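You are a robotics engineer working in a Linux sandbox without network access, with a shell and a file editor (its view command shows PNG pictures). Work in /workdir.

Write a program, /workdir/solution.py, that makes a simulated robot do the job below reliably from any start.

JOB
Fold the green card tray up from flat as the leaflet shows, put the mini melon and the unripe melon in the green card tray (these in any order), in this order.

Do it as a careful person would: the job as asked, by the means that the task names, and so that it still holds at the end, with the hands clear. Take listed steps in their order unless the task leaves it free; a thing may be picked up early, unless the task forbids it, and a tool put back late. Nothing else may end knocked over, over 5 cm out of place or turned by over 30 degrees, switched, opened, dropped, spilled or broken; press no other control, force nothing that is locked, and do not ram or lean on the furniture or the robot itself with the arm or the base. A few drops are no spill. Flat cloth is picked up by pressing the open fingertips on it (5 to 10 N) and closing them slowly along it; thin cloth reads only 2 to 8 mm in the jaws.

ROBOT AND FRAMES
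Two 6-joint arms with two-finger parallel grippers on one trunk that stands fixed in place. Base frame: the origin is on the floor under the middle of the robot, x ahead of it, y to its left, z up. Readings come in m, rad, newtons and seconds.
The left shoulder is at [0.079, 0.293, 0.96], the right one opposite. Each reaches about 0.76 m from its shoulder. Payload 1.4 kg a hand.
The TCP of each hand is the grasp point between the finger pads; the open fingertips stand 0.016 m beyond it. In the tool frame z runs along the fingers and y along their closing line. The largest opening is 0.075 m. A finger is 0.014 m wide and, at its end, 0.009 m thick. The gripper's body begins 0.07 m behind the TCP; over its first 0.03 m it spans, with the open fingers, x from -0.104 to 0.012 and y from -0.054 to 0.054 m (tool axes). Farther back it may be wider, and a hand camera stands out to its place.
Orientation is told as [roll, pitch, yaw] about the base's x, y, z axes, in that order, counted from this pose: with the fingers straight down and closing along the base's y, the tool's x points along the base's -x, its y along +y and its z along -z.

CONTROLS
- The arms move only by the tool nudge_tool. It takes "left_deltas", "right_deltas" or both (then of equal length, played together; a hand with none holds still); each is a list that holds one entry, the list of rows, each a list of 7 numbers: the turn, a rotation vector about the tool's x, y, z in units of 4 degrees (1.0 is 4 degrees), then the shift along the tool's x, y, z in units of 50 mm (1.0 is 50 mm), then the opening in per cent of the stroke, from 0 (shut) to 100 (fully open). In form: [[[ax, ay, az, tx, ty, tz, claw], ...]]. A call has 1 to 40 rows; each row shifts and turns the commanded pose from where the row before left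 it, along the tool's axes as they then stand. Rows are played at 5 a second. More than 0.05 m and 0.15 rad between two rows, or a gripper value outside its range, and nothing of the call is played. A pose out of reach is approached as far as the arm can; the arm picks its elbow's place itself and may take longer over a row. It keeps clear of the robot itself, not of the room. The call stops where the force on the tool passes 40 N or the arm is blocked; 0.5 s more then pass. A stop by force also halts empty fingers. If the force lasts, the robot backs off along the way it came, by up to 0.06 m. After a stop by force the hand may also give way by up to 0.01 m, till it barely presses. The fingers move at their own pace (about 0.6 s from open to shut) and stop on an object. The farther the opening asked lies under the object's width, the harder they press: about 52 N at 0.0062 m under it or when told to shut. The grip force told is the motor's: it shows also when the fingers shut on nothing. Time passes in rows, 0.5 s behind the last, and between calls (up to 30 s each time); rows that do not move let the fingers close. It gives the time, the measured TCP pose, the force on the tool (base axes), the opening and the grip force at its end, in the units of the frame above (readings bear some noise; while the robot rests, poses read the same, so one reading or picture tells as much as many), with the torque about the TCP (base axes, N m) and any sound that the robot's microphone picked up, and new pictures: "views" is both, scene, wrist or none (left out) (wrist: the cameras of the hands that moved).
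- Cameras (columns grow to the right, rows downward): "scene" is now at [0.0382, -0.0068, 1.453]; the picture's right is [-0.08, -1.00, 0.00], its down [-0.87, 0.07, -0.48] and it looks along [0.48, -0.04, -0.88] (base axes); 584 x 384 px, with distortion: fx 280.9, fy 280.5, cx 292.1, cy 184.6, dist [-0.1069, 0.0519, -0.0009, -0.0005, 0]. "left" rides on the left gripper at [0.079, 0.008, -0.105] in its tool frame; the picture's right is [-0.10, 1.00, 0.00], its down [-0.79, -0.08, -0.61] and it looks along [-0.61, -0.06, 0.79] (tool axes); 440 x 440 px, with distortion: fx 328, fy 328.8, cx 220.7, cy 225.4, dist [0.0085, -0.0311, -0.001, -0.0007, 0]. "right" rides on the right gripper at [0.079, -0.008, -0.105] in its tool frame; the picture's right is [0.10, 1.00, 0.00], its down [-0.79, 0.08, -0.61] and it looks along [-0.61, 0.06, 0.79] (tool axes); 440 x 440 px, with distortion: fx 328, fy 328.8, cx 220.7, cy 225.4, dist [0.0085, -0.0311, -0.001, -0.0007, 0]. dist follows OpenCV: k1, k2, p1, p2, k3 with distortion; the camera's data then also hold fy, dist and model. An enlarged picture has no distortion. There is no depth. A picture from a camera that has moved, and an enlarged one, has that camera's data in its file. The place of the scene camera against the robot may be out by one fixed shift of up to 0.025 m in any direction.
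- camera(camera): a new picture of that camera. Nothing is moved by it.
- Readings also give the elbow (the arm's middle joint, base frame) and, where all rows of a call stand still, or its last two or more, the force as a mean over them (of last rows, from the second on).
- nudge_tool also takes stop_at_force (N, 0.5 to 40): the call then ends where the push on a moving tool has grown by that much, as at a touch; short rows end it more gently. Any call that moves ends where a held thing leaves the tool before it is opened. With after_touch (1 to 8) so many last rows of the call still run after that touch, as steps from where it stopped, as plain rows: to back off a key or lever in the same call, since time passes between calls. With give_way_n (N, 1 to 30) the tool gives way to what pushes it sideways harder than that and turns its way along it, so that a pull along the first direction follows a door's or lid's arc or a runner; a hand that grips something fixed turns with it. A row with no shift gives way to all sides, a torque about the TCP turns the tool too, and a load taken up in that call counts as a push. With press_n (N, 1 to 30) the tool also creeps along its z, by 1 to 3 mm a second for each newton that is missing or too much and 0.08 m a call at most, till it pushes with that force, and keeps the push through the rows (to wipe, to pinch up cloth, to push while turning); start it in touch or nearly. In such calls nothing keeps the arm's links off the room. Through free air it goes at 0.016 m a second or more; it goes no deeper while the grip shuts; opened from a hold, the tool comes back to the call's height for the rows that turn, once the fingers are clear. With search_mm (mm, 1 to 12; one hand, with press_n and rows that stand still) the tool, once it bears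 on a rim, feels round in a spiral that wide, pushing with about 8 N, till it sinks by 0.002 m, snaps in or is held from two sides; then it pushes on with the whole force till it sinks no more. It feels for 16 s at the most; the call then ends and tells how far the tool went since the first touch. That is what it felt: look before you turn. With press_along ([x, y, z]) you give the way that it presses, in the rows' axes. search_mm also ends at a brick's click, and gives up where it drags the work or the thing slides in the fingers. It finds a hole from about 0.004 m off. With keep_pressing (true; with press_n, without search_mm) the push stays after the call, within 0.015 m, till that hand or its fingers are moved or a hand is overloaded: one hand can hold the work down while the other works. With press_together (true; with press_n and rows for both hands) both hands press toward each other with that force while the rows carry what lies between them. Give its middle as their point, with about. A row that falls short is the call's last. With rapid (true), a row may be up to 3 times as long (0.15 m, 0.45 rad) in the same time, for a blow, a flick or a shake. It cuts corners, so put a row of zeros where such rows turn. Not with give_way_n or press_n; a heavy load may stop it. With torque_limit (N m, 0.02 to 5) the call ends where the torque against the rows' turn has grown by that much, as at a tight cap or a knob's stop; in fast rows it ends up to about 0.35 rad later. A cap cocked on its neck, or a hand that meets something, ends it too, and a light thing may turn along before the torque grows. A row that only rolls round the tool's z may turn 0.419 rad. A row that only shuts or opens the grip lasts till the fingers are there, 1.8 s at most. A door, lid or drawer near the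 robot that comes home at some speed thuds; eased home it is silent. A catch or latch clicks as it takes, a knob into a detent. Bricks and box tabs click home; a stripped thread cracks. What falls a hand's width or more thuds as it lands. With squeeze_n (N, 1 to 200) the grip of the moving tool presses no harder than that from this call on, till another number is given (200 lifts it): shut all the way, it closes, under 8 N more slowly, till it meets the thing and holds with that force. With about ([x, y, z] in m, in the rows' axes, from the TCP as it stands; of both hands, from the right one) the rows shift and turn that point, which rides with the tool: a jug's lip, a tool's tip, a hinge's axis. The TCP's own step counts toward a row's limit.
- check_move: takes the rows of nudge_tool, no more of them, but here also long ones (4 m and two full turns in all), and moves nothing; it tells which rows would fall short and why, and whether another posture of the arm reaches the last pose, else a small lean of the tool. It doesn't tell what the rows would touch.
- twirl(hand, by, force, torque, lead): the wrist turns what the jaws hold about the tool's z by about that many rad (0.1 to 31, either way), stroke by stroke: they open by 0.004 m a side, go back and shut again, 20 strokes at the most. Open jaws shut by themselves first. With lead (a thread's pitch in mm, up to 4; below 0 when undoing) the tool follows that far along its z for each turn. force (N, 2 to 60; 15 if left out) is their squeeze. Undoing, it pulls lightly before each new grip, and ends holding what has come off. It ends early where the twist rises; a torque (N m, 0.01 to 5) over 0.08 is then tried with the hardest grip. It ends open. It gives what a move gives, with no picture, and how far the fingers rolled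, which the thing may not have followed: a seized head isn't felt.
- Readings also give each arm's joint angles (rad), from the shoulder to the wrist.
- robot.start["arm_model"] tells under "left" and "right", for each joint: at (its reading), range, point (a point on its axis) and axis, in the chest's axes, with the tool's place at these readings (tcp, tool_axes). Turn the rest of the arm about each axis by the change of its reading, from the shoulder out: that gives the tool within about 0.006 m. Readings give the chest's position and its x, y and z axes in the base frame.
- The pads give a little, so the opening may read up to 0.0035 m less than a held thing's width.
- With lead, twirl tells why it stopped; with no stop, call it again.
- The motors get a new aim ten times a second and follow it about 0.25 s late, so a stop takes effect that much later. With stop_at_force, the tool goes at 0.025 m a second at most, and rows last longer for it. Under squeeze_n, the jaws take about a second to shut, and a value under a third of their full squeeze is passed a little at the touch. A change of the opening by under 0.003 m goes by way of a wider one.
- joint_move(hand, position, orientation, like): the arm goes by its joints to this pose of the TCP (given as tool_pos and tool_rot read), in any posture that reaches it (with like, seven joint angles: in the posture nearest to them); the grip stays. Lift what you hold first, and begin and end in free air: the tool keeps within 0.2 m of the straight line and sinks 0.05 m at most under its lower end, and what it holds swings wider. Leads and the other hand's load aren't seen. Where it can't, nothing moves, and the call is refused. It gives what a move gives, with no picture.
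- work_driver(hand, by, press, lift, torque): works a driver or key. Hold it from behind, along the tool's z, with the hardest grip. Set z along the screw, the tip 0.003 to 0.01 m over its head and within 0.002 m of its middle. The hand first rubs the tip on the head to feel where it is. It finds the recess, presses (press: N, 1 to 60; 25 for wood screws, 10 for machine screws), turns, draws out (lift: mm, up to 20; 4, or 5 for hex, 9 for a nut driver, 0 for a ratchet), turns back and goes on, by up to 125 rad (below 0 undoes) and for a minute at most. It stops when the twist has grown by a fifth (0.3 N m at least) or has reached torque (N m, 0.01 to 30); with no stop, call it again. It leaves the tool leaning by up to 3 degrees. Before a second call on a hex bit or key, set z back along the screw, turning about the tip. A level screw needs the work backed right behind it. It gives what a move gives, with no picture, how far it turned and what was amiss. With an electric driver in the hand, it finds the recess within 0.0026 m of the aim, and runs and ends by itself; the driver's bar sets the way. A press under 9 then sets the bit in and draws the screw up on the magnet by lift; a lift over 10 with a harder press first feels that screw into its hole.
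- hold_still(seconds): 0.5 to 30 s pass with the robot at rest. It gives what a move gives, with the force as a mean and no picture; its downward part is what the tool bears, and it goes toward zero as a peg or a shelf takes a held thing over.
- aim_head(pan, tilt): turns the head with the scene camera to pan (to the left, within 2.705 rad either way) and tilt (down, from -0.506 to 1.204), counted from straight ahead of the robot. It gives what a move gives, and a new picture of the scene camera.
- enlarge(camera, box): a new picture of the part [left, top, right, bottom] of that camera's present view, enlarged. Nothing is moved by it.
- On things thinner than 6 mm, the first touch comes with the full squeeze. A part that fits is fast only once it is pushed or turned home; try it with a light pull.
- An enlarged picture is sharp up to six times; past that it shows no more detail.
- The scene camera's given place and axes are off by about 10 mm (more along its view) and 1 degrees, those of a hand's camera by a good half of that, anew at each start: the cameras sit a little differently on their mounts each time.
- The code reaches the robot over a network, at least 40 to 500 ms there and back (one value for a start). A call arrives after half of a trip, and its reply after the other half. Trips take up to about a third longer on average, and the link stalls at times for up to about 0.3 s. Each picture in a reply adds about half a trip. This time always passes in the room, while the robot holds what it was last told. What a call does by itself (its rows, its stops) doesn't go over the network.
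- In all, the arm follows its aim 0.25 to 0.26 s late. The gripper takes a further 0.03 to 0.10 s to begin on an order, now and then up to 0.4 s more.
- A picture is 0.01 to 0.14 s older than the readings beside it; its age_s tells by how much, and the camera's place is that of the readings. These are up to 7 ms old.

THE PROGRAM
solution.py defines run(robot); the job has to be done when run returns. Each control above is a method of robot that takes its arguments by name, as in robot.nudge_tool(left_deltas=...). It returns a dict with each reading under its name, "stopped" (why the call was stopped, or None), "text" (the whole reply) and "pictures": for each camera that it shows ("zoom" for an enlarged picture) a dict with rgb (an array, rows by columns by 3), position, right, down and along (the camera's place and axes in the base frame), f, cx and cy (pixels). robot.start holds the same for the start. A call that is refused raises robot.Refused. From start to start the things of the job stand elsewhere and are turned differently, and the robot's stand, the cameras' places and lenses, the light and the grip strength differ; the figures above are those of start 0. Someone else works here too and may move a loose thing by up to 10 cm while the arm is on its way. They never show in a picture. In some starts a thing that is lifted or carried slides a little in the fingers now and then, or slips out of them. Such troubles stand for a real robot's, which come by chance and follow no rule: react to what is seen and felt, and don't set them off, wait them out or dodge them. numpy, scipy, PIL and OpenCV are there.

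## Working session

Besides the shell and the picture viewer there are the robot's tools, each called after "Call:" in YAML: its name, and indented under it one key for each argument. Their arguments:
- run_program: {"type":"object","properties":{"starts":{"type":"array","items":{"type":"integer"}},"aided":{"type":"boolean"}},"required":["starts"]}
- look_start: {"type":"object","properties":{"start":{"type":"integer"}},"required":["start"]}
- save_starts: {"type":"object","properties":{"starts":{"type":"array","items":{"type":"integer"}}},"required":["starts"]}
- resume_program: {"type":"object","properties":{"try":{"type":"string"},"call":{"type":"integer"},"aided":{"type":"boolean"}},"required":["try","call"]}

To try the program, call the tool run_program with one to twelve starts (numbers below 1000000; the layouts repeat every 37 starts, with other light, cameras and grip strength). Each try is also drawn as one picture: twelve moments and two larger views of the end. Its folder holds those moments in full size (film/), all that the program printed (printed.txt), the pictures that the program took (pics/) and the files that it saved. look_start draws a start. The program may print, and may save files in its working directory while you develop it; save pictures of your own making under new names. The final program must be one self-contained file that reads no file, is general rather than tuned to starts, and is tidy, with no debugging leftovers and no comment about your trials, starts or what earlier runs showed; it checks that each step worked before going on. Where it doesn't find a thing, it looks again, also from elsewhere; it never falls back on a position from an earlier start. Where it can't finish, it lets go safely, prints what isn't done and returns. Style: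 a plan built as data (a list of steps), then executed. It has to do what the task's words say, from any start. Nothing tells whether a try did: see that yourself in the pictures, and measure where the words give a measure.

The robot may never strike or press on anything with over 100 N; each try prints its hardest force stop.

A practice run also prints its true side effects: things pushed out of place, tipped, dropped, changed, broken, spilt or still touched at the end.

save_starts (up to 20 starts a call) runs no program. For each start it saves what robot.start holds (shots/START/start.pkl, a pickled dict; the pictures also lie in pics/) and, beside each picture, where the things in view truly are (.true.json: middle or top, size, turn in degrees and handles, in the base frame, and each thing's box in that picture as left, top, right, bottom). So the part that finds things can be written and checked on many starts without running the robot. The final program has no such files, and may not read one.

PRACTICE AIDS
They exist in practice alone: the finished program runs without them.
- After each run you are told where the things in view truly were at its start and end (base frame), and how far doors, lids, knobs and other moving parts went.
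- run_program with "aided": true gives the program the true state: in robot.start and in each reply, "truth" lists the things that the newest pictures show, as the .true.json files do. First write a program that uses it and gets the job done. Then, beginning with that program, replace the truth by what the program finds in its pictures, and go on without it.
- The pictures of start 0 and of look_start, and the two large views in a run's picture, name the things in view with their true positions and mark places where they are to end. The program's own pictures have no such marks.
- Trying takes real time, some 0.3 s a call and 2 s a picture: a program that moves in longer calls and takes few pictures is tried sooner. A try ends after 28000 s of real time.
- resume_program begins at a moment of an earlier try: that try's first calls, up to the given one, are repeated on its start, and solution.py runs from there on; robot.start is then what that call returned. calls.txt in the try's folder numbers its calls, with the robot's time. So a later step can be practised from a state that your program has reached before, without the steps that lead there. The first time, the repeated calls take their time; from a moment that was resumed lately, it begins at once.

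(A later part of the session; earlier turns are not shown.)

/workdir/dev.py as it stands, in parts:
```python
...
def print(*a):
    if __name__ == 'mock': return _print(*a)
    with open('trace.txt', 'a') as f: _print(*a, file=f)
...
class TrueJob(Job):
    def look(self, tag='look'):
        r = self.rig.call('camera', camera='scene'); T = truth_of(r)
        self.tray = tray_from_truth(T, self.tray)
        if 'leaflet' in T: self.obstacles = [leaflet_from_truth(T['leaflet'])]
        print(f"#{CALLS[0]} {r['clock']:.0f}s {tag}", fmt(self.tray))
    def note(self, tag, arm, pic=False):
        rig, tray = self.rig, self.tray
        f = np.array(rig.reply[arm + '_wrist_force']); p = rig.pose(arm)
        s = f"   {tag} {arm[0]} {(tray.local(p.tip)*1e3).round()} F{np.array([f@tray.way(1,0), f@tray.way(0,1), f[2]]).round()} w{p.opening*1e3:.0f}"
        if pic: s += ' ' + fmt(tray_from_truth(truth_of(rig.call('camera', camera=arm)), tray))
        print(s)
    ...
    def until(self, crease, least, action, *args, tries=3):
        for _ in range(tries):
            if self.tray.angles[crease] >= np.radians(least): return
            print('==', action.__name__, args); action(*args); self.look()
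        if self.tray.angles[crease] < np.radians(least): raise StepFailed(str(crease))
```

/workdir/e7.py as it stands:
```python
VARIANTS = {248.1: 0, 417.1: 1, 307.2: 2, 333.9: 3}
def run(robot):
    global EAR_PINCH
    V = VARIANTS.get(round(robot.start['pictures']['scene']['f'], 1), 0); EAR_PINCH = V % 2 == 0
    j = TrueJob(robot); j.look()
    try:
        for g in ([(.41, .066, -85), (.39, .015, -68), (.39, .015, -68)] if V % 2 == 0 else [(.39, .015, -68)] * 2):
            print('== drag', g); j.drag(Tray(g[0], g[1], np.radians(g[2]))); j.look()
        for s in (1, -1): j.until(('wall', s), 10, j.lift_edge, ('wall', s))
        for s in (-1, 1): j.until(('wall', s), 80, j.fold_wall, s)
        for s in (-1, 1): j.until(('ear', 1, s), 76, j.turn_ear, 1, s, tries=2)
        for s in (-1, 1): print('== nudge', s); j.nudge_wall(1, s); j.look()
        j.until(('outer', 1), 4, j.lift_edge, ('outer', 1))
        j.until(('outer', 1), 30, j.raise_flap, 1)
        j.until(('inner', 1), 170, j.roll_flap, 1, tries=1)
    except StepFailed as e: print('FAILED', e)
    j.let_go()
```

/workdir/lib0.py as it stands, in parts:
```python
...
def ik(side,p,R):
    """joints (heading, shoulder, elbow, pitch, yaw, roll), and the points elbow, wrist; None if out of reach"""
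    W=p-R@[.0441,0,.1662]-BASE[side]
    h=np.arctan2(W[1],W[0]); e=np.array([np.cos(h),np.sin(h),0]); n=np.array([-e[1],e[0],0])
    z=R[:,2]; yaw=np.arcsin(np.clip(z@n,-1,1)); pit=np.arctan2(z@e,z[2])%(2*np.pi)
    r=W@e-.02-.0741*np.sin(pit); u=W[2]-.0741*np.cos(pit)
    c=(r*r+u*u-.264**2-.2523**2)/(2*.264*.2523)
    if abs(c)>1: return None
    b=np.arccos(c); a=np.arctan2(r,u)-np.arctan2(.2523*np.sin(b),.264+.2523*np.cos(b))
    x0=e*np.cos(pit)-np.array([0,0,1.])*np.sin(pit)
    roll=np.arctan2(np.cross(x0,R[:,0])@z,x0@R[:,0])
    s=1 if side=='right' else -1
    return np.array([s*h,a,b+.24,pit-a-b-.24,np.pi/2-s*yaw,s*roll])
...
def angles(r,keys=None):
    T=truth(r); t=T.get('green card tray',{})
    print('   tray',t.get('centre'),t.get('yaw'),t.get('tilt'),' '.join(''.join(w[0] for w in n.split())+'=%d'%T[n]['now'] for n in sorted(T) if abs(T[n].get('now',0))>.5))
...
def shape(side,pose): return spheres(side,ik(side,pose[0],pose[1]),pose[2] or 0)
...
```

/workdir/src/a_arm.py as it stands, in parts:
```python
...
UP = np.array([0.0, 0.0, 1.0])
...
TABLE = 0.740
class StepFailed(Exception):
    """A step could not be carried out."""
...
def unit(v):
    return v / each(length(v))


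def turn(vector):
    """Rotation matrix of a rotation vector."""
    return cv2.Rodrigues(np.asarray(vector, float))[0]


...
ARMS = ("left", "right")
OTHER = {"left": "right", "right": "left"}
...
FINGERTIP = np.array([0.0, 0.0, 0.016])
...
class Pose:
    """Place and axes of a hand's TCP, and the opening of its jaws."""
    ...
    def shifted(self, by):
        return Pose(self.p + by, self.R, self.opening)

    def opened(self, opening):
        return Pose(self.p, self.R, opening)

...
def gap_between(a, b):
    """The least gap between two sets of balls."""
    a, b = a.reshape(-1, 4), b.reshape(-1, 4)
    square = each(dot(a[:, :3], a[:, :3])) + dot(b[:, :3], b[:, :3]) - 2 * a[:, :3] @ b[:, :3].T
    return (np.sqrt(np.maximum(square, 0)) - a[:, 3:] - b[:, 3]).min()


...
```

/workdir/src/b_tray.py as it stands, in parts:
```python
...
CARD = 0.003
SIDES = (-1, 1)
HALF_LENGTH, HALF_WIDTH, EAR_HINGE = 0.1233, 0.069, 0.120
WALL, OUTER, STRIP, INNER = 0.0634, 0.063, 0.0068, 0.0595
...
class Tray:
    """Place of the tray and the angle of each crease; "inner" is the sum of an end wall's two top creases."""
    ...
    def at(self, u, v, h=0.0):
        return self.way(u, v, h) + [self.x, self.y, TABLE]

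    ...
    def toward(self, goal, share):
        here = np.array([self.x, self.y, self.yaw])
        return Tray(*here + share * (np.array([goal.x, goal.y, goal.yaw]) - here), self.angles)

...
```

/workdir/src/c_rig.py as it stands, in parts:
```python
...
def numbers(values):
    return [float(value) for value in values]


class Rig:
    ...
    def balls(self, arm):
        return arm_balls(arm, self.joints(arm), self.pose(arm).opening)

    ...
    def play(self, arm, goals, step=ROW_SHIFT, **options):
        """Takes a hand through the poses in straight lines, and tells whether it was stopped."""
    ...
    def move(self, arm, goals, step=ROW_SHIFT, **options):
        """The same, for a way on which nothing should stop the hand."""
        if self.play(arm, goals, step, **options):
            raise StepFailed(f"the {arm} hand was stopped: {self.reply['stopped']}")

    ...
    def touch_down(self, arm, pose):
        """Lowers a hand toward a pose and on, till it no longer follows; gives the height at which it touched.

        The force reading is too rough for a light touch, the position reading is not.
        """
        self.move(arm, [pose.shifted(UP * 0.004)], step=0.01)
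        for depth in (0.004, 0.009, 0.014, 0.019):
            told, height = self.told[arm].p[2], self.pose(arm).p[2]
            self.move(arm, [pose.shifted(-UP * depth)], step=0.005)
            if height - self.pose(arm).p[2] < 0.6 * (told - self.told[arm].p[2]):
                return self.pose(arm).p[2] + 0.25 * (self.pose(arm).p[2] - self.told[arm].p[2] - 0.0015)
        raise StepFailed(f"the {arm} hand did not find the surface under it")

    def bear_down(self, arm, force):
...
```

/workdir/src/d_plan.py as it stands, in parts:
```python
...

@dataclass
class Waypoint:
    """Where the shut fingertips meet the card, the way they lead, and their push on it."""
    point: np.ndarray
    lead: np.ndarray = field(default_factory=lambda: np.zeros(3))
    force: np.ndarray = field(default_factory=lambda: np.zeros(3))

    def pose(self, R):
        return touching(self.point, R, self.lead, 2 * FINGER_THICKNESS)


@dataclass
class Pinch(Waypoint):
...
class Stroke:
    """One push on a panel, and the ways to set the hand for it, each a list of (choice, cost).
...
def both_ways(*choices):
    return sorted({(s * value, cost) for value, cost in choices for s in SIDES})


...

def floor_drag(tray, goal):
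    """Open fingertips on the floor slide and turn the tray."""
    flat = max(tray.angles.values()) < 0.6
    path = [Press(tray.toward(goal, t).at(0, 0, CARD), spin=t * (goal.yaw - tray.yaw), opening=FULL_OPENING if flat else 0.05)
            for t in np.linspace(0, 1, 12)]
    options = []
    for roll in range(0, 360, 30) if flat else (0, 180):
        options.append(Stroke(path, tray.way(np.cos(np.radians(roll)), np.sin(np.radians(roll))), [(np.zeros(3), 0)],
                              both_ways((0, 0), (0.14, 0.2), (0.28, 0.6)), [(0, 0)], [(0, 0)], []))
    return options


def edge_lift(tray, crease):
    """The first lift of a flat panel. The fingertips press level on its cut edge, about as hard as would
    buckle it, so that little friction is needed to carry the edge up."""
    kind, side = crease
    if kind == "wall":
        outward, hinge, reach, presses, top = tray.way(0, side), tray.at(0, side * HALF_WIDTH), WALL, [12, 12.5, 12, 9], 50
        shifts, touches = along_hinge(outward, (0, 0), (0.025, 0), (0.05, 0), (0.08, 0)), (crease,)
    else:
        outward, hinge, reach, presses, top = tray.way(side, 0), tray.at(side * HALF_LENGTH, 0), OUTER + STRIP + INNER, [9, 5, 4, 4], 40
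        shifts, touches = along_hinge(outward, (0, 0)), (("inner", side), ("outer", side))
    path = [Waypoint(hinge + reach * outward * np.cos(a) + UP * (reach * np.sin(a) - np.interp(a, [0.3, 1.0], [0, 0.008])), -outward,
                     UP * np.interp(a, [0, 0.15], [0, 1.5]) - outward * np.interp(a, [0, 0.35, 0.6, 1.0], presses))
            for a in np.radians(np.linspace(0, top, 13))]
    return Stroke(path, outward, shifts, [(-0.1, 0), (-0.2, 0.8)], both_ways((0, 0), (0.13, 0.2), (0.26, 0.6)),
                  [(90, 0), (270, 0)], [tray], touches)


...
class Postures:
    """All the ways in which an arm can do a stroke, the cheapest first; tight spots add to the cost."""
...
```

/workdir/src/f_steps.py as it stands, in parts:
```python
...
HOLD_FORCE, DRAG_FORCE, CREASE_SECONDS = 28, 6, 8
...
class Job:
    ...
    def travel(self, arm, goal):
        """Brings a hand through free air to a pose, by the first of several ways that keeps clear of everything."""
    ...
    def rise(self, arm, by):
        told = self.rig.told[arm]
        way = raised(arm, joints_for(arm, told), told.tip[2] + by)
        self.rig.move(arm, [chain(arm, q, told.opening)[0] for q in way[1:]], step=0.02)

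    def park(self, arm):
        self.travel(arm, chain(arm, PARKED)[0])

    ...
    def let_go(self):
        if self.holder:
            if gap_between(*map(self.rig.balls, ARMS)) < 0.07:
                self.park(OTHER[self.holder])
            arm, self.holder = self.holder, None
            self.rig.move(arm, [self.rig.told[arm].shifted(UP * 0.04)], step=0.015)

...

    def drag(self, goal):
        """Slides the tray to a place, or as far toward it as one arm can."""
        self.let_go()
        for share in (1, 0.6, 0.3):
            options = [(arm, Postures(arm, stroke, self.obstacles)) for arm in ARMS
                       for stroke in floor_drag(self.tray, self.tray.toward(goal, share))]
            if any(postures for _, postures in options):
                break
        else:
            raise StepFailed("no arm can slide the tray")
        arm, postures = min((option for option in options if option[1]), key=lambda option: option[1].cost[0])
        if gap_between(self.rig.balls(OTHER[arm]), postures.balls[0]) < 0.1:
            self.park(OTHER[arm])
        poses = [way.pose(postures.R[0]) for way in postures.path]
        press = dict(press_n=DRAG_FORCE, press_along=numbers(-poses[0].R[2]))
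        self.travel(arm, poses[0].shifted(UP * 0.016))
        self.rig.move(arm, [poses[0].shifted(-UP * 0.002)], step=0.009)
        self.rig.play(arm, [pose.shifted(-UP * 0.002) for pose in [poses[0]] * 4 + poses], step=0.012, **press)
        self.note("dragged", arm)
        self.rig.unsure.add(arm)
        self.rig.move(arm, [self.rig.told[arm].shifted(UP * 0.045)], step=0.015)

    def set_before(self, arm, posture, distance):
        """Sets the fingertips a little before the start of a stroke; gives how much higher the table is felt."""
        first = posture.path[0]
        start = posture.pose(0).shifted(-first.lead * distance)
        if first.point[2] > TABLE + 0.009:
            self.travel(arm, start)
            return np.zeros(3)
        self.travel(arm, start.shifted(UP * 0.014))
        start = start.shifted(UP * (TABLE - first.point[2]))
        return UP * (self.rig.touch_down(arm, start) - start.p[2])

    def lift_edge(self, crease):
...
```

Call:
run_program:
  starts: [58,95]
  aided: true

```text
start 58: the program ran to its end; ended at 109 s after 57 calls; force stops 0; side effects: none; picture: runs/043_start58/film.png
truly, at the start (base frame, m): green card tray middle [0.41, 0.066, 0.741], turned -60.0 degrees; mini melon middle [0.679, -0.071, 0.772], turned -18.0 degrees; green card tray inside top [0.413, 0.068, 0.743], turned -60.0 degrees; unripe melon middle [0.712, 0.023, 0.772], turned 162.0 degrees; green card tray left front ear middle [0.248, 0.146, 0.741], turned to 0.0 degrees (shut 90.0, open 0.0); green card tray left outer wall middle [0.331, 0.2, 0.741], turned to 0.0 degrees (shut 90.0, open 0.0); green card tray left wall top middle [0.314, 0.23, 0.741], turned to 0.0 degrees (shut 90.0, open 0.0); green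 card tray left inner wall middle [0.297, 0.259, 0.741], turned to 0.0 degrees (shut 90.0, open 0.0); green card tray front wall middle [0.323, 0.015, 0.741], turned to 0.0 degrees (shut 90.0, open 0.0); green card tray left back ear middle [0.419, 0.246, 0.741], turned to 0.0 degrees (shut 90.0, open 0.0); green card tray back wall middle [0.497, 0.116, 0.741], turned to 0.0 degrees (shut 90.0, open 0.0); leaflet middle [0.526, 0.331, 0.873], turned -36.0 degrees; green card tray right front ear middle [0.4, -0.115, 0.741], turned to 0.0 degrees (shut 90.0, open 0.0); green card tray right outer wall middle [0.488, -0.068, 0.741], turned to 0.0 degrees (shut 90.0, open 0.0); green card tray right back ear middle [0.571, -0.015, 0.741], turned to 0.0 degrees (shut 90.0, open 0.0); green card tray right wall top middle [0.505, -0.098, 0.741], turned to 0.0 degrees (shut 90.0, open 0.0)
truly, at the end (base frame, m): green card tray middle [0.401, 0.028, 0.741], turned -62.0 degrees; mini melon middle [0.679, -0.071, 0.772], turned -18.0 degrees; green card tray inside top [0.404, 0.03, 0.743], turned -62.0 degrees; unripe melon middle [0.712, 0.023, 0.772], turned 162.0 degrees; green card tray right front ear middle [0.386, -0.151, 0.752], turned to 0.0 degrees (shut 90.0, open 0.0); green card tray back wall middle [0.489, 0.075, 0.749], turned to 13.1 degrees (shut 90.0, open 0.0); green card tray front wall middle [0.314, -0.019, 0.752], turned to 20.1 degrees (shut 90.0, open 0.0); green card tray right outer wall middle [0.474, -0.109, 0.742], turned to 0.0 degrees (shut 90.0, open 0.0); green card tray right back ear middle [0.559, -0.059, 0.748], turned to 0.0 degrees (shut 90.0, open 0.0); green card tray right wall top middle [0.49, -0.14, 0.742], turned to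 -0.0 degrees (shut 90.0, open 0.0); green card tray right inner wall middle [0.507, -0.17, 0.742], turned to -0.0 degrees (shut 90.0, open 0.0); green card tray left outer wall middle [0.328, 0.164, 0.742], turned to 0.0 degrees (shut 90.0, open 0.0); green card tray left back ear middle [0.416, 0.207, 0.748], turned to 0.0 degrees (shut 90.0, open 0.0); green card tray left front ear middle [0.244, 0.115, 0.752], turned to 0.0 degrees (shut 90.0, open 0.0); green card tray left wall top middle [0.311, 0.195, 0.742], turned to -0.0 degrees (shut 90.0, open 0.0); melon rest middle [0.695, -0.024, 0.744], turned -18.0 degrees
truly, parts that move: green card tray left front ear turns from 90 (shut) to 0 (open) degrees: 0 at the start, 0 to 0 on the way, 0 at the end; green card tray left outer wall turns from 90 (shut) to 0 (open) degrees: 0 at the start, 0 to 0 on the way, 0 at the end; green card tray left wall top turns from 90 (shut) to 0 (open) degrees: 0 at the start, 0 to 0 on the way, -0 at the end; green card tray left inner wall turns from 90 (shut) to 0 (open) degrees: 0 at the start, 0 to 0 on the way, -0 at the end; green card tray front wall turns from 90 (shut) to 0 (open) degrees: 0 at the start, 0 to 49.1 on the way, 20.1 at the end; green card tray left back ear turns from 90 (shut) to 0 (open) degrees: 0 at the start, 0 to 0 on the way, 0 at the end; green card tray back wall turns from 90 (shut) to 0 (open) degrees: 0 at the start, 0 to 37.2 on the way, 13.1 at the end; green card tray right front ear turns from 90 (shut) to 0 (open) degrees: 0 at the start, 0 to 0 on the way, 0 at the end

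start 95: the program ran to its end; ended at 107 s after 51 calls; force stops 0; side effects: none; picture: runs/043_start95/film.png
truly, at the start (base frame, m): green card tray middle [0.41, 0.066, 0.741], turned -60.0 degrees; mini melon middle [0.679, -0.071, 0.772], turned -18.0 degrees; green card tray inside top [0.413, 0.068, 0.743], turned -60.0 degrees; unripe melon middle [0.712, 0.023, 0.772], turned 162.0 degrees; green card tray left front ear middle [0.248, 0.146, 0.741], turned to 0.0 degrees (shut 90.0, open 0.0); green card tray left outer wall middle [0.331, 0.2, 0.741], turned to 0.0 degrees (shut 90.0, open 0.0); green card tray left wall top middle [0.314, 0.23, 0.741], turned to 0.0 degrees (shut 90.0, open 0.0); green card tray front wall middle [0.323, 0.015, 0.741], turned to 0.0 degrees (shut 90.0, open 0.0); green card tray left inner wall middle [0.297, 0.259, 0.741], turned to 0.0 degrees (shut 90.0, open 0.0); green card tray left back ear middle [0.419, 0.246, 0.741], turned to 0.0 degrees (shut 90.0, open 0.0); green card tray back wall middle [0.497, 0.116, 0.741], turned to 0.0 degrees (shut 90.0, open 0.0); leaflet middle [0.526, 0.331, 0.873], turned -36.0 degrees; green card tray right front ear middle [0.4, -0.115, 0.741], turned to 0.0 degrees (shut 90.0, open 0.0); green card tray right outer wall middle [0.488, -0.068, 0.741], turned to 0.0 degrees (shut 90.0, open 0.0); green card tray right back ear middle [0.571, -0.015, 0.741], turned to 0.0 degrees (shut 90.0, open 0.0); green card tray right wall top middle [0.505, -0.098, 0.741], turned to 0.0 degrees (shut 90.0, open 0.0)
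truly, at the end (base frame, m): green card tray middle [0.399, 0.029, 0.741], turned -62.0 degrees; mini melon middle [0.679, -0.071, 0.772], turned -18.0 degrees; green card tray inside top [0.403, 0.031, 0.743], turned -62.0 degrees; unripe melon middle [0.712, 0.023, 0.772], turned 162.0 degrees; green card tray right front ear middle [0.384, -0.15, 0.752], turned to 0.0 degrees (shut 90.0, open 0.0); green card tray back wall middle [0.487, 0.076, 0.749], turned to 14.2 degrees (shut 90.0, open 0.0); green card tray right outer wall middle [0.472, -0.108, 0.742], turned to 0.0 degrees (shut 90.0, open 0.0); green card tray front wall middle [0.312, -0.018, 0.752], turned to 19.4 degrees (shut 90.0, open 0.0); green card tray right back ear middle [0.557, -0.058, 0.749], turned to 0.0 degrees (shut 90.0, open 0.0); green card tray right wall top middle [0.489, -0.139, 0.742], turned to -0.0 degrees (shut 90.0, open 0.0); green card tray right inner wall middle [0.505, -0.169, 0.742], turned to -0.0 degrees (shut 90.0, open 0.0); green card tray left outer wall middle [0.326, 0.166, 0.742], turned to 0.0 degrees (shut 90.0, open 0.0); green card tray left back ear middle [0.415, 0.208, 0.749], turned to 0.0 degrees (shut 90.0, open 0.0); green card tray left front ear middle [0.242, 0.116, 0.752], turned to 0.0 degrees (shut 90.0, open 0.0); green card tray left wall top middle [0.31, 0.196, 0.742], turned to -0.0 degrees (shut 90.0, open 0.0); melon rest middle [0.695, -0.024, 0.744], turned -18.0 degrees
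truly, parts that move: green card tray left front ear turns from 90 (shut) to 0 (open) degrees: 0 at the start, 0 to 0 on the way, 0 at the end; green card tray left outer wall turns from 90 (shut) to 0 (open) degrees: 0 at the start, 0 to 0.1 on the way, 0 at the end; green card tray left wall top turns from 90 (shut) to 0 (open) degrees: 0 at the start, 0 to 0 on the way, -0 at the end; green card tray front wall turns from 90 (shut) to 0 (open) degrees: 0 at the start, 0 to 46.6 on the way, 19.4 at the end; green card tray left inner wall turns from 90 (shut) to 0 (open) degrees: 0 at the start, 0 to 0 on the way, -0 at the end; green card tray left back ear turns from 90 (shut) to 0 (open) degrees: 0 at the start, 0 to 0 on the way, 0 at the end; green card tray back wall turns from 90 (shut) to 0 (open) degrees: 0 at the start, 0 to 38.2 on the way, 14.2 at the end; green card tray right front ear turns from 90 (shut) to 0 (open) degrees: 0 at the start, 0 to 0 on the way, 0 at the end
```

```bash
cd /workdir; cat > tr.sh <<'E'
#!/bin/bash
# tr.sh N [grep -v pattern]: short traces of the last N run folders
cd /workdir; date; for d in $(ls -d runs/* | tail -$1); do echo "--- $d"; grep -v "${2:-touch\|at edge}" $d/trace.txt | cut -c1-190 | sed 's/\[-1 E[^]]* O[01] I-\?[01](t-\?[01])\]//; s/ O0 I-\?[01](t-\?[01])//; s/\(w[0-9]*\) (0.[0-9,.-]*)/\1/; s/\. \+/ /g; s/\.\]/]/g'; done
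E
chmod +x tr.sh; ./tr.sh 2
```

```text
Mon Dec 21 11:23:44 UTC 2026
--- runs/043_start58
#1 0s look (0.410,0.066,-60) W0,0 
== drag (0.41, 0.066, -85)
   dragged l [ 9 -4 1] F[ 4 -1 8] w75
#7 13s look (0.410,0.070,-60) W0,0 
== drag (0.39, 0.015, -68)
   dragged l [ 34 -32 0] F[-4 2 6] w75
#13 23s look (0.404,0.038,-61) W0,0 
== drag (0.39, 0.015, -68)
   dragged l [  9 -10 -0] F[-1 4 8] w75
#19 32s look (0.400,0.029,-62) W0,0 
== lift_edge (('wall', 1),)
   hold r [-83 -27 8] F[-6 -6 28] w0
   posture l at [-80 132 0] z(0.00,0.10) x180
   lifted l [-78 118 36] F[ 4 11 -2] w0 W0,37 
#34 65s look (0.401,0.029,-62) W0,13 
== lift_edge (('wall', -1),)
   hold l [44 22 3] F[-1 6 28] w0
   posture r at [  50 -132 0] z(-0.00,-0.10) x180
   lifted r [  53 -112 48] F[  1 -14 4] w0 W49,13 
#50 98s look (0.401,0.028,-62) W20,13 
== fold_wall (-1,)
   posture r at [ 100 -129 8] z(-0.37,0.07) x-178
FAILED the right hand did not find the surface under it
--- runs/043_start95
#1 0s look (0.410,0.066,-60) W0,0 
== drag (0.39, 0.015, -68)
   dragged l [ 29 -30 0] F[-5 0 10] w75
#7 16s look (0.402,0.038,-61) W0,0 
== drag (0.39, 0.015, -68)
   dragged l [ 8 -9 -0] F[-4 0 6] w75
#13 26s look (0.399,0.029,-62) W0,0 
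== lift_edge (('wall', 1),)
   hold r [-84 -26 7] F[-2 -7 27] w0
   posture l at [-80 132 0] z(-0.13,0.10) x-179
   lifted l [-79 116 36] F[ 1 10 -2] w0 W0,38 
#28 60s look (0.399,0.029,-62) W0,14 
== lift_edge (('wall', -1),)
   hold l [44 21 3] F[-1 6 27] w0
   posture r at [  50 -132 0] z(-0.00,-0.10) x180
   lifted r [  52 -113 46] F[ -0 -12 1] w0 W47,14 
#44 95s look (0.399,0.029,-62) W19,14 
== fold_wall (-1,)
   posture r at [ 100 -129 7] z(-0.37,0.07) x-178
FAILED the right hand did not find the surface under it
```

```bash
cd /workdir
python3 - <<'E'
p='src/d_plan.py'; s=open(p).read()
a=s.index('@dataclass\nclass Press'); b=s.index('@dataclass\nclass Stroke')
s=s[:a]+'''@dataclass
class Grip(Waypoint):
    """The fingertips on both sides of a thing, which has turned by spin since the stroke began."""
    spin: float = 0.0
    opening: float = 0.0

    def pose(self, R):
        R = turn(UP * self.spin) @ R
        return Pose(self.point - R @ FINGERTIP, R, np.full(R.shape[:-2], self.opening))


'''+s[b:]
a=s.index('def floor_drag'); b=s.index('def edge_lift')
s=s[:a]+'''def floor_drag(tray, goal):
    """The fingertips on the floor slide the flat tray; the soft wrist trails by some way, and cannot turn it."""
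    way = goal.at(0, 0) - tray.at(0, 0)
    path = [Waypoint(tray.at(0, 0, CARD) + t * (way + 0.02 * unit(way))) for t in np.linspace(0, 1, 5)]
    leans = both_ways((0, 0), (0.14, 0.2), (0.27, 0.6))
    return Stroke(path, unit(way), [(tray.way(u, 0), abs(u) * 4) for u in (-0.08, -0.04, 0, 0.04, 0.08)], leans, leans,
                  [(roll, 0) for roll in range(0, 360, 45)], [])


def wall_carry(tray, goal, side):
    """The jaws on a standing wall slide and turn the tray; they lean inward, which leaves the crease as it is."""
    path = [Grip(tray.toward(goal, t).at(0, side * HALF_WIDTH, WALL - 0.022), spin=t * (goal.yaw - tray.yaw), opening=0.04)
            for t in np.linspace(0, 1, 9)]
    return Stroke(path, tray.way(0, side), [(np.zeros(3), 0)], [(-0.08, 0), (-0.16, 0.4)], both_ways((0, 0), (0.2, 0.1), (0.4, 0.4)),
                  [(90, 0), (270, 0)], [])


'''+s[b:]
open(p,'w').write(s)
p='src/f_steps.py'; s=open(p).read()
a=s.index('    def drag'); b=s.index('    def set_before')
s=s[:a]+'''    def alone(self, strokes):
        """The arm and the posture that do one of these strokes best, with the other arm out of the way."""
        options = [(arm, postures) for arm in ARMS for stroke in strokes if (postures := Postures(arm, stroke, self.obstacles))]
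        if not options:
            return None, None
        arm, postures = min(options, key=lambda option: option[1].cost[0])
        if gap_between(self.rig.balls(OTHER[arm]), postures.balls[0]) < 0.1:
            self.park(OTHER[arm])
        return arm, postures[0]

    def drag(self, goal):
        """Slides the tray to a place, or as far toward it as one arm can."""
        rig, tray = self.rig, self.tray
        self.let_go()
        handles = [side for side in SIDES if tray.angles["wall", side] > np.radians(70)]
        for share in (1, 0.6, 0.3):
            near = tray.toward(goal, share)
            arm, posture = self.alone([wall_carry(tray, near, side) for side in handles] or [floor_drag(tray, near)])
            if arm:
                break
        else:
            raise StepFailed("no arm can slide the tray")
        poses = [way.pose(posture.R) for way in posture.path]
        if handles:
            self.travel(arm, poses[0])
            rig.move(arm, [poses[0].opened(0.0)] * 3, squeeze_n=15)
            rig.move(arm, [pose.opened(0.0) for pose in poses], step=0.015)
            self.note("carried", arm, True)
            rig.move(arm, [poses[-1]] * 2, squeeze_n=200)
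        else:
            self.travel(arm, poses[0].shifted(UP * 0.016))
            rig.move(arm, [poses[0].shifted(-UP * 0.002)], step=0.009)
            rig.play(arm, [pose.shifted(-UP * 0.002) for pose in [poses[0]] * 4 + poses], step=0.012,
                     press_n=DRAG_FORCE, press_along=numbers(-posture.R[2]))
            rig.unsure.add(arm)
        self.rise(arm, 0.04)

'''+s[b:]
s=s.replace('''        if first.point[2] > TABLE + 0.009:
            self.travel(arm, start)
            return np.zeros(3)
        self.travel(arm, start.shifted(UP * 0.014))
        start = start.shifted(UP * (TABLE - first.point[2]))
        return UP * (self.rig.touch_down(arm, start) - start.p[2])
''','''        if first.point[2] > TABLE + 0.005:
            self.travel(arm, start)
            return np.zeros(3)
        self.travel(arm, start.shifted(UP * 0.014))
        start = start.shifted(UP * (TABLE - first.point[2]))
        height = self.rig.touch_down(arm, start)
        return UP * (-0.008 if height is None else height - start.p[2])
''')
open(p,'w').write(s)
p='src/c_rig.py'; s=open(p).read()
s=s.replace('''        raise StepFailed(f"the {arm} hand did not find the surface under it")
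''','''        return None
''').replace("gives the height at which it touched.","gives the height of the touch, if any.").replace("(0.004, 0.009, 0.014, 0.019)","(0.004, 0.009, 0.014)")
open(p,'w').write(s)
p='e7.py'; s=open(p).read()
a=s.index("        for g in"); b=s.index("        for s in (1, -1)")
s=s[:a]+s[b:]
s=s.replace("        for s in (-1, 1): j.until(('ear'","        print('== drag'); j.drag(Tray(.39, .01, np.radians(-75))); j.look()\n        for s in (-1, 1): j.until(('ear'")
open(p,'w').write(s)
E
./mk.sh dev.py e7.py; python3 mock.py 58 2>&1| grep -v "touch\|at edge\|look\|pushed\|==\|pinched"; python3 mock.py 95 2>&1| tail -1; rm -f log.pkl
```

```text
   hold r [-45. -25.   3.] F[0. 0. 0.] w0
   posture l at [-25. 132.   0.] z(-0.00,0.10) x-180
   hold l [ 0. 25.  3.] F[0. 0. 0.] w0
   posture r at [  -0. -132.    0.] z(-0.13,-0.10) x179
   hold l [-45.  25.   3.] F[0. 0. 0.] w0
   posture r at [  35. -128.   12.] z(-0.37,0.07) x-178
   hold r [ 85. -25.   3.] F[0. 0. 0.] w0
   posture l at [  0. 128.  12.] z(0.37,-0.07) x-146
   carried l [  21. -112.   41.] F[0. 0. 0.] w0 (0.410,0.066,-60) W85,85 
   hold l [-80.  -0.   3.] F[0. 0. 0.] w0
   posture r at [170. -73.  33.] z(-0.17,0.00) x180
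   posture r at [170.  73.  33.] z(-0.32,0.00) x180
   posture r at [ 65. -76.  50.] z(-0.20,0.00) x31
   posture r at [100.  76.  50.] z(-0.19,0.16) x-92
   posture r at [253.   0.   0.] z(0.10,-0.00) x-90
   posture r at [248.  -0.  22.] z(-0.08,-0.00) x-90
   posture r at [189.  -0.  95.] z(0.00,0.00) x-90
mock clock 258 calls 115
mock clock 265 calls 120
```

```bash
cd /workdir && ls && wc -l src/*.py dev.py e7.py && cat mk.sh tr.sh && cat e7.py
```

```text
__pycache__
body.py
cmap.py
crop.py
dev.py
e1.py
e2.py
e3.py
e4.py
e5.py
e6.py
e7.py
geo.py
lib0.py
mk.sh
mock.py
mont.py
p.out
pics
runs
shots
solution.py
src
start0
t.py
tab.py
top.py
tr.sh
v
  207 src/a_arm.py
   74 src/b_tray.py
   93 src/c_rig.py
  317 src/d_plan.py
  211 src/f_steps.py
   69 dev.py
   16 e7.py
  987 total
#!/bin/bash
cd /workdir; cat src/*.py "$@" > solution.py; python3 -m py_compile solution.py
#!/bin/bash
# tr.sh N [grep -v pattern]: short traces of the last N run folders
cd /workdir; date; for d in $(ls -d runs/* | tail -$1); do echo "--- $d"; grep -v "${2:-touch\|at edge}" $d/trace.txt | cut -c1-190 | sed 's/\[-1 E[^]]* O[01] I-\?[01](t-\?[01])\]//; s/ O0 I-\?[01](t-\?[01])//; s/\(w[0-9]*\) (0.[0-9,.-]*)/\1/; s/\. \+/ /g; s/\.\]/]/g'; done
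VARIANTS = {248.1: 0, 417.1: 1, 307.2: 2, 333.9: 3}
def run(robot):
    global EAR_PINCH
    V = VARIANTS.get(round(robot.start['pictures']['scene']['f'], 1), 0); EAR_PINCH = V % 2 == 0
    j = TrueJob(robot); j.look()
    try:
        for s in (1, -1): j.until(('wall', s), 10, j.lift_edge, ('wall', s))
        for s in (-1, 1): j.until(('wall', s), 80, j.fold_wall, s)
        print('== drag'); j.drag(Tray(.39, .01, np.radians(-75))); j.look()
        for s in (-1, 1): j.until(('ear', 1, s), 76, j.turn_ear, 1, s, tries=2)
        for s in (-1, 1): print('== nudge', s); j.nudge_wall(1, s); j.look()
        j.until(('outer', 1), 4, j.lift_edge, ('outer', 1))
        j.until(('outer', 1), 30, j.raise_flap, 1)
        j.until(('inner', 1), 170, j.roll_flap, 1, tries=1)
    except StepFailed as e: print('FAILED', e)
    j.let_go()
```

Call:
run_program:
  starts: [58,95]
  aided: true

```text
start 58: the program ran to its end; ended at 309 s after 140 calls; force stops 0; side effects: none; picture: runs/044_start58/film.png
truly, at the start (base frame, m): green card tray middle [0.41, 0.066, 0.741], turned -60.0 degrees; mini melon middle [0.679, -0.071, 0.772], turned -18.0 degrees; green card tray inside top [0.413, 0.068, 0.743], turned -60.0 degrees; unripe melon middle [0.712, 0.023, 0.772], turned 162.0 degrees; green card tray left front ear middle [0.248, 0.146, 0.741], turned to 0.0 degrees (shut 90.0, open 0.0); green card tray left outer wall middle [0.331, 0.2, 0.741], turned to 0.0 degrees (shut 90.0, open 0.0); green card tray left wall top middle [0.314, 0.23, 0.741], turned to 0.0 degrees (shut 90.0, open 0.0); green card tray left inner wall middle [0.297, 0.259, 0.741], turned to 0.0 degrees (shut 90.0, open 0.0); green card tray front wall middle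 [0.323, 0.015, 0.741], turned to 0.0 degrees (shut 90.0, open 0.0); green card tray left back ear middle [0.419, 0.246, 0.741], turned to 0.0 degrees (shut 90.0, open 0.0); green card tray back wall middle [0.497, 0.116, 0.741], turned to 0.0 degrees (shut 90.0, open 0.0); leaflet middle [0.526, 0.331, 0.873], turned -36.0 degrees; green card tray right front ear middle [0.4, -0.115, 0.741], turned to 0.0 degrees (shut 90.0, open 0.0); green card tray right outer wall middle [0.488, -0.068, 0.741], turned to 0.0 degrees (shut 90.0, open 0.0); green card tray right back ear middle [0.571, -0.015, 0.741], turned to 0.0 degrees (shut 90.0, open 0.0); green card tray right wall top middle [0.505, -0.098, 0.741], turned to 0.0 degrees (shut 90.0, open 0.0)
truly, at the end (base frame, m): green card tray middle [0.404, 0.001, 0.741], turned -79.0 degrees; mini melon middle [0.679, -0.071, 0.772], turned -18.0 degrees; green card tray inside top [0.408, 0.002, 0.743], turned -79.0 degrees; unripe melon middle [0.712, 0.023, 0.772], turned 162.0 degrees; green card tray right inner wall middle [0.43, -0.136, 0.817], turned to 38.3 degrees (shut 90.0, open 0.0); green card tray left outer wall middle [0.375, 0.154, 0.742], turned to 0.3 degrees (shut 90.0, open 0.0); green card tray right wall top middle [0.434, -0.159, 0.793], turned to 50.9 degrees (shut 90.0, open 0.0); green card tray left front ear middle [0.299, 0.134, 0.771], turned to -14.1 degrees (shut 90.0, open 0.0); green card tray left wall top middle [0.369, 0.188, 0.742], turned to -0.0 degrees (shut 90.0, open 0.0); green card tray right front ear middle [0.387, -0.126, 0.774], turned to 86.0 degrees (shut 90.0, open 0.0); green card tray right back ear middle [0.466, -0.112, 0.774], turned to 85.1 degrees (shut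 90.0, open 0.0); green card tray right outer wall middle [0.43, -0.14, 0.766], turned to 49.7 degrees (shut 90.0, open 0.0); green card tray front wall middle [0.334, -0.012, 0.773], turned to 86.5 degrees (shut 90.0, open 0.0); green card tray back wall middle [0.474, 0.015, 0.773], turned to 85.9 degrees (shut 90.0, open 0.0); green card tray left inner wall middle [0.363, 0.222, 0.742], turned to -0.0 degrees (shut 90.0, open 0.0); leaflet middle [0.526, 0.331, 0.873], turned -36.0 degrees
truly, parts that move: green card tray left front ear turns from 90 (shut) to 0 (open) degrees: 0 at the start, -31.2 to 0 on the way, -14.1 at the end; green card tray left outer wall turns from 90 (shut) to 0 (open) degrees: 0 at the start, 0 to 1 on the way, 0.3 at the end; green card tray left wall top turns from 90 (shut) to 0 (open) degrees: 0 at the start, 0 to 0 on the way, -0 at the end; green card tray left inner wall turns from 90 (shut) to 0 (open) degrees: 0 at the start, 0 to 0 on the way, -0 at the end; green card tray front wall turns from 90 (shut) to 0 (open) degrees: 0 at the start, 0 to 147.8 on the way, 86.5 at the end; green card tray left back ear turns from 90 (shut) to 0 (open) degrees: 0 at the start, -26.9 to 0 on the way, -12.2 at the end; green card tray back wall turns from 90 (shut) to 0 (open) degrees: 0 at the start, 0 to 146.1 on the way, 85.9 at the end; green card tray right front ear turns from 90 (shut) to 0 (open) degrees: 0 at the start, -31.2 to 145 on the way, 86 at the end

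start 95: the program ran to its end; ended at 262 s after 113 calls; force stops 1, the hardest at 40 N; side effects: none; picture: runs/044_start95/film.png
truly, at the start (base frame, m): green card tray middle [0.41, 0.066, 0.741], turned -60.0 degrees; mini melon middle [0.679, -0.071, 0.772], turned -18.0 degrees; green card tray inside top [0.413, 0.068, 0.743], turned -60.0 degrees; unripe melon middle [0.712, 0.023, 0.772], turned 162.0 degrees; green card tray left front ear middle [0.248, 0.146, 0.741], turned to 0.0 degrees (shut 90.0, open 0.0); green card tray left outer wall middle [0.331, 0.2, 0.741], turned to 0.0 degrees (shut 90.0, open 0.0); green card tray left wall top middle [0.314, 0.23, 0.741], turned to 0.0 degrees (shut 90.0, open 0.0); green card tray front wall middle [0.323, 0.015, 0.741], turned to 0.0 degrees (shut 90.0, open 0.0); green card tray left inner wall middle [0.297, 0.259, 0.741], turned to 0.0 degrees (shut 90.0, open 0.0); green card tray left back ear middle [0.419, 0.246, 0.741], turned to 0.0 degrees (shut 90.0, open 0.0); green card tray back wall middle [0.497, 0.116, 0.741], turned to 0.0 degrees (shut 90.0, open 0.0); leaflet middle [0.526, 0.331, 0.873], turned -36.0 degrees; green card tray right front ear middle [0.4, -0.115, 0.741], turned to 0.0 degrees (shut 90.0, open 0.0); green card tray right outer wall middle [0.488, -0.068, 0.741], turned to 0.0 degrees (shut 90.0, open 0.0); green card tray right back ear middle [0.571, -0.015, 0.741], turned to 0.0 degrees (shut 90.0, open 0.0); green card tray right wall top middle [0.505, -0.098, 0.741], turned to 0.0 degrees (shut 90.0, open 0.0)
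truly, at the end (base frame, m): green card tray middle [0.408, 0.007, 0.741], turned -76.0 degrees; mini melon middle [0.679, -0.071, 0.772], turned -18.0 degrees; green card tray inside top [0.411, 0.008, 0.743], turned -76.0 degrees; unripe melon middle [0.712, 0.023, 0.772], turned 162.0 degrees; green card tray front wall middle [0.339, -0.01, 0.773], turned to 87.2 degrees (shut 90.0, open 0.0); green card tray right inner wall middle [0.461, -0.21, 0.751], turned to -0.4 degrees (shut 90.0, open 0.0); green card tray back wall middle [0.476, 0.024, 0.773], turned to 86.3 degrees (shut 90.0, open 0.0); green card tray right wall top middle [0.453, -0.177, 0.748], turned to -0.8 degrees (shut 90.0, open 0.0); green card tray left outer wall middle [0.37, 0.157, 0.742], turned to 0.1 degrees (shut 90.0, open 0.0); green card tray right outer wall middle [0.445, -0.144, 0.745], turned to 5.8 degrees (shut 90.0, open 0.0); green card tray left front ear middle [0.296, 0.134, 0.771], turned to -13.0 degrees (shut 90.0, open 0.0); green card tray right back ear middle [0.474, -0.098, 0.774], turned to 94.3 degrees (shut 90.0, open 0.0); green card tray right front ear middle [0.396, -0.114, 0.773], turned to 100.0 degrees (shut 90.0, open 0.0); green card tray left inner wall middle [0.354, 0.224, 0.742], turned to -0.0 degrees (shut 90.0, open 0.0); leaflet middle [0.526, 0.331, 0.873], turned -36.0 degrees; melon rest middle [0.695, -0.024, 0.744], turned -18.0 degrees
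truly, parts that move: green card tray left front ear turns from 90 (shut) to 0 (open) degrees: 0 at the start, -29.1 to 0 on the way, -13 at the end; green card tray left outer wall turns from 90 (shut) to 0 (open) degrees: 0 at the start, 0 to 0.1 on the way, 0.1 at the end; green card tray left wall top turns from 90 (shut) to 0 (open) degrees: 0 at the start, 0 to 0 on the way, -0 at the end; green card tray front wall turns from 90 (shut) to 0 (open) degrees: 0 at the start, 0 to 147.3 on the way, 87.2 at the end; green card tray left inner wall turns from 90 (shut) to 0 (open) degrees: 0 at the start, 0 to 0 on the way, -0 at the end; green card tray left back ear turns from 90 (shut) to 0 (open) degrees: 0 at the start, -26.3 to 0 on the way, -11.1 at the end; green card tray back wall turns from 90 (shut) to 0 (open) degrees: 0 at the start, 0 to 145.9 on the way, 86.3 at the end; green card tray right front ear turns from 90 (shut) to 0 (open) degrees: 0 at the start, -29.1 to 168 on the way, 100 at the end
```

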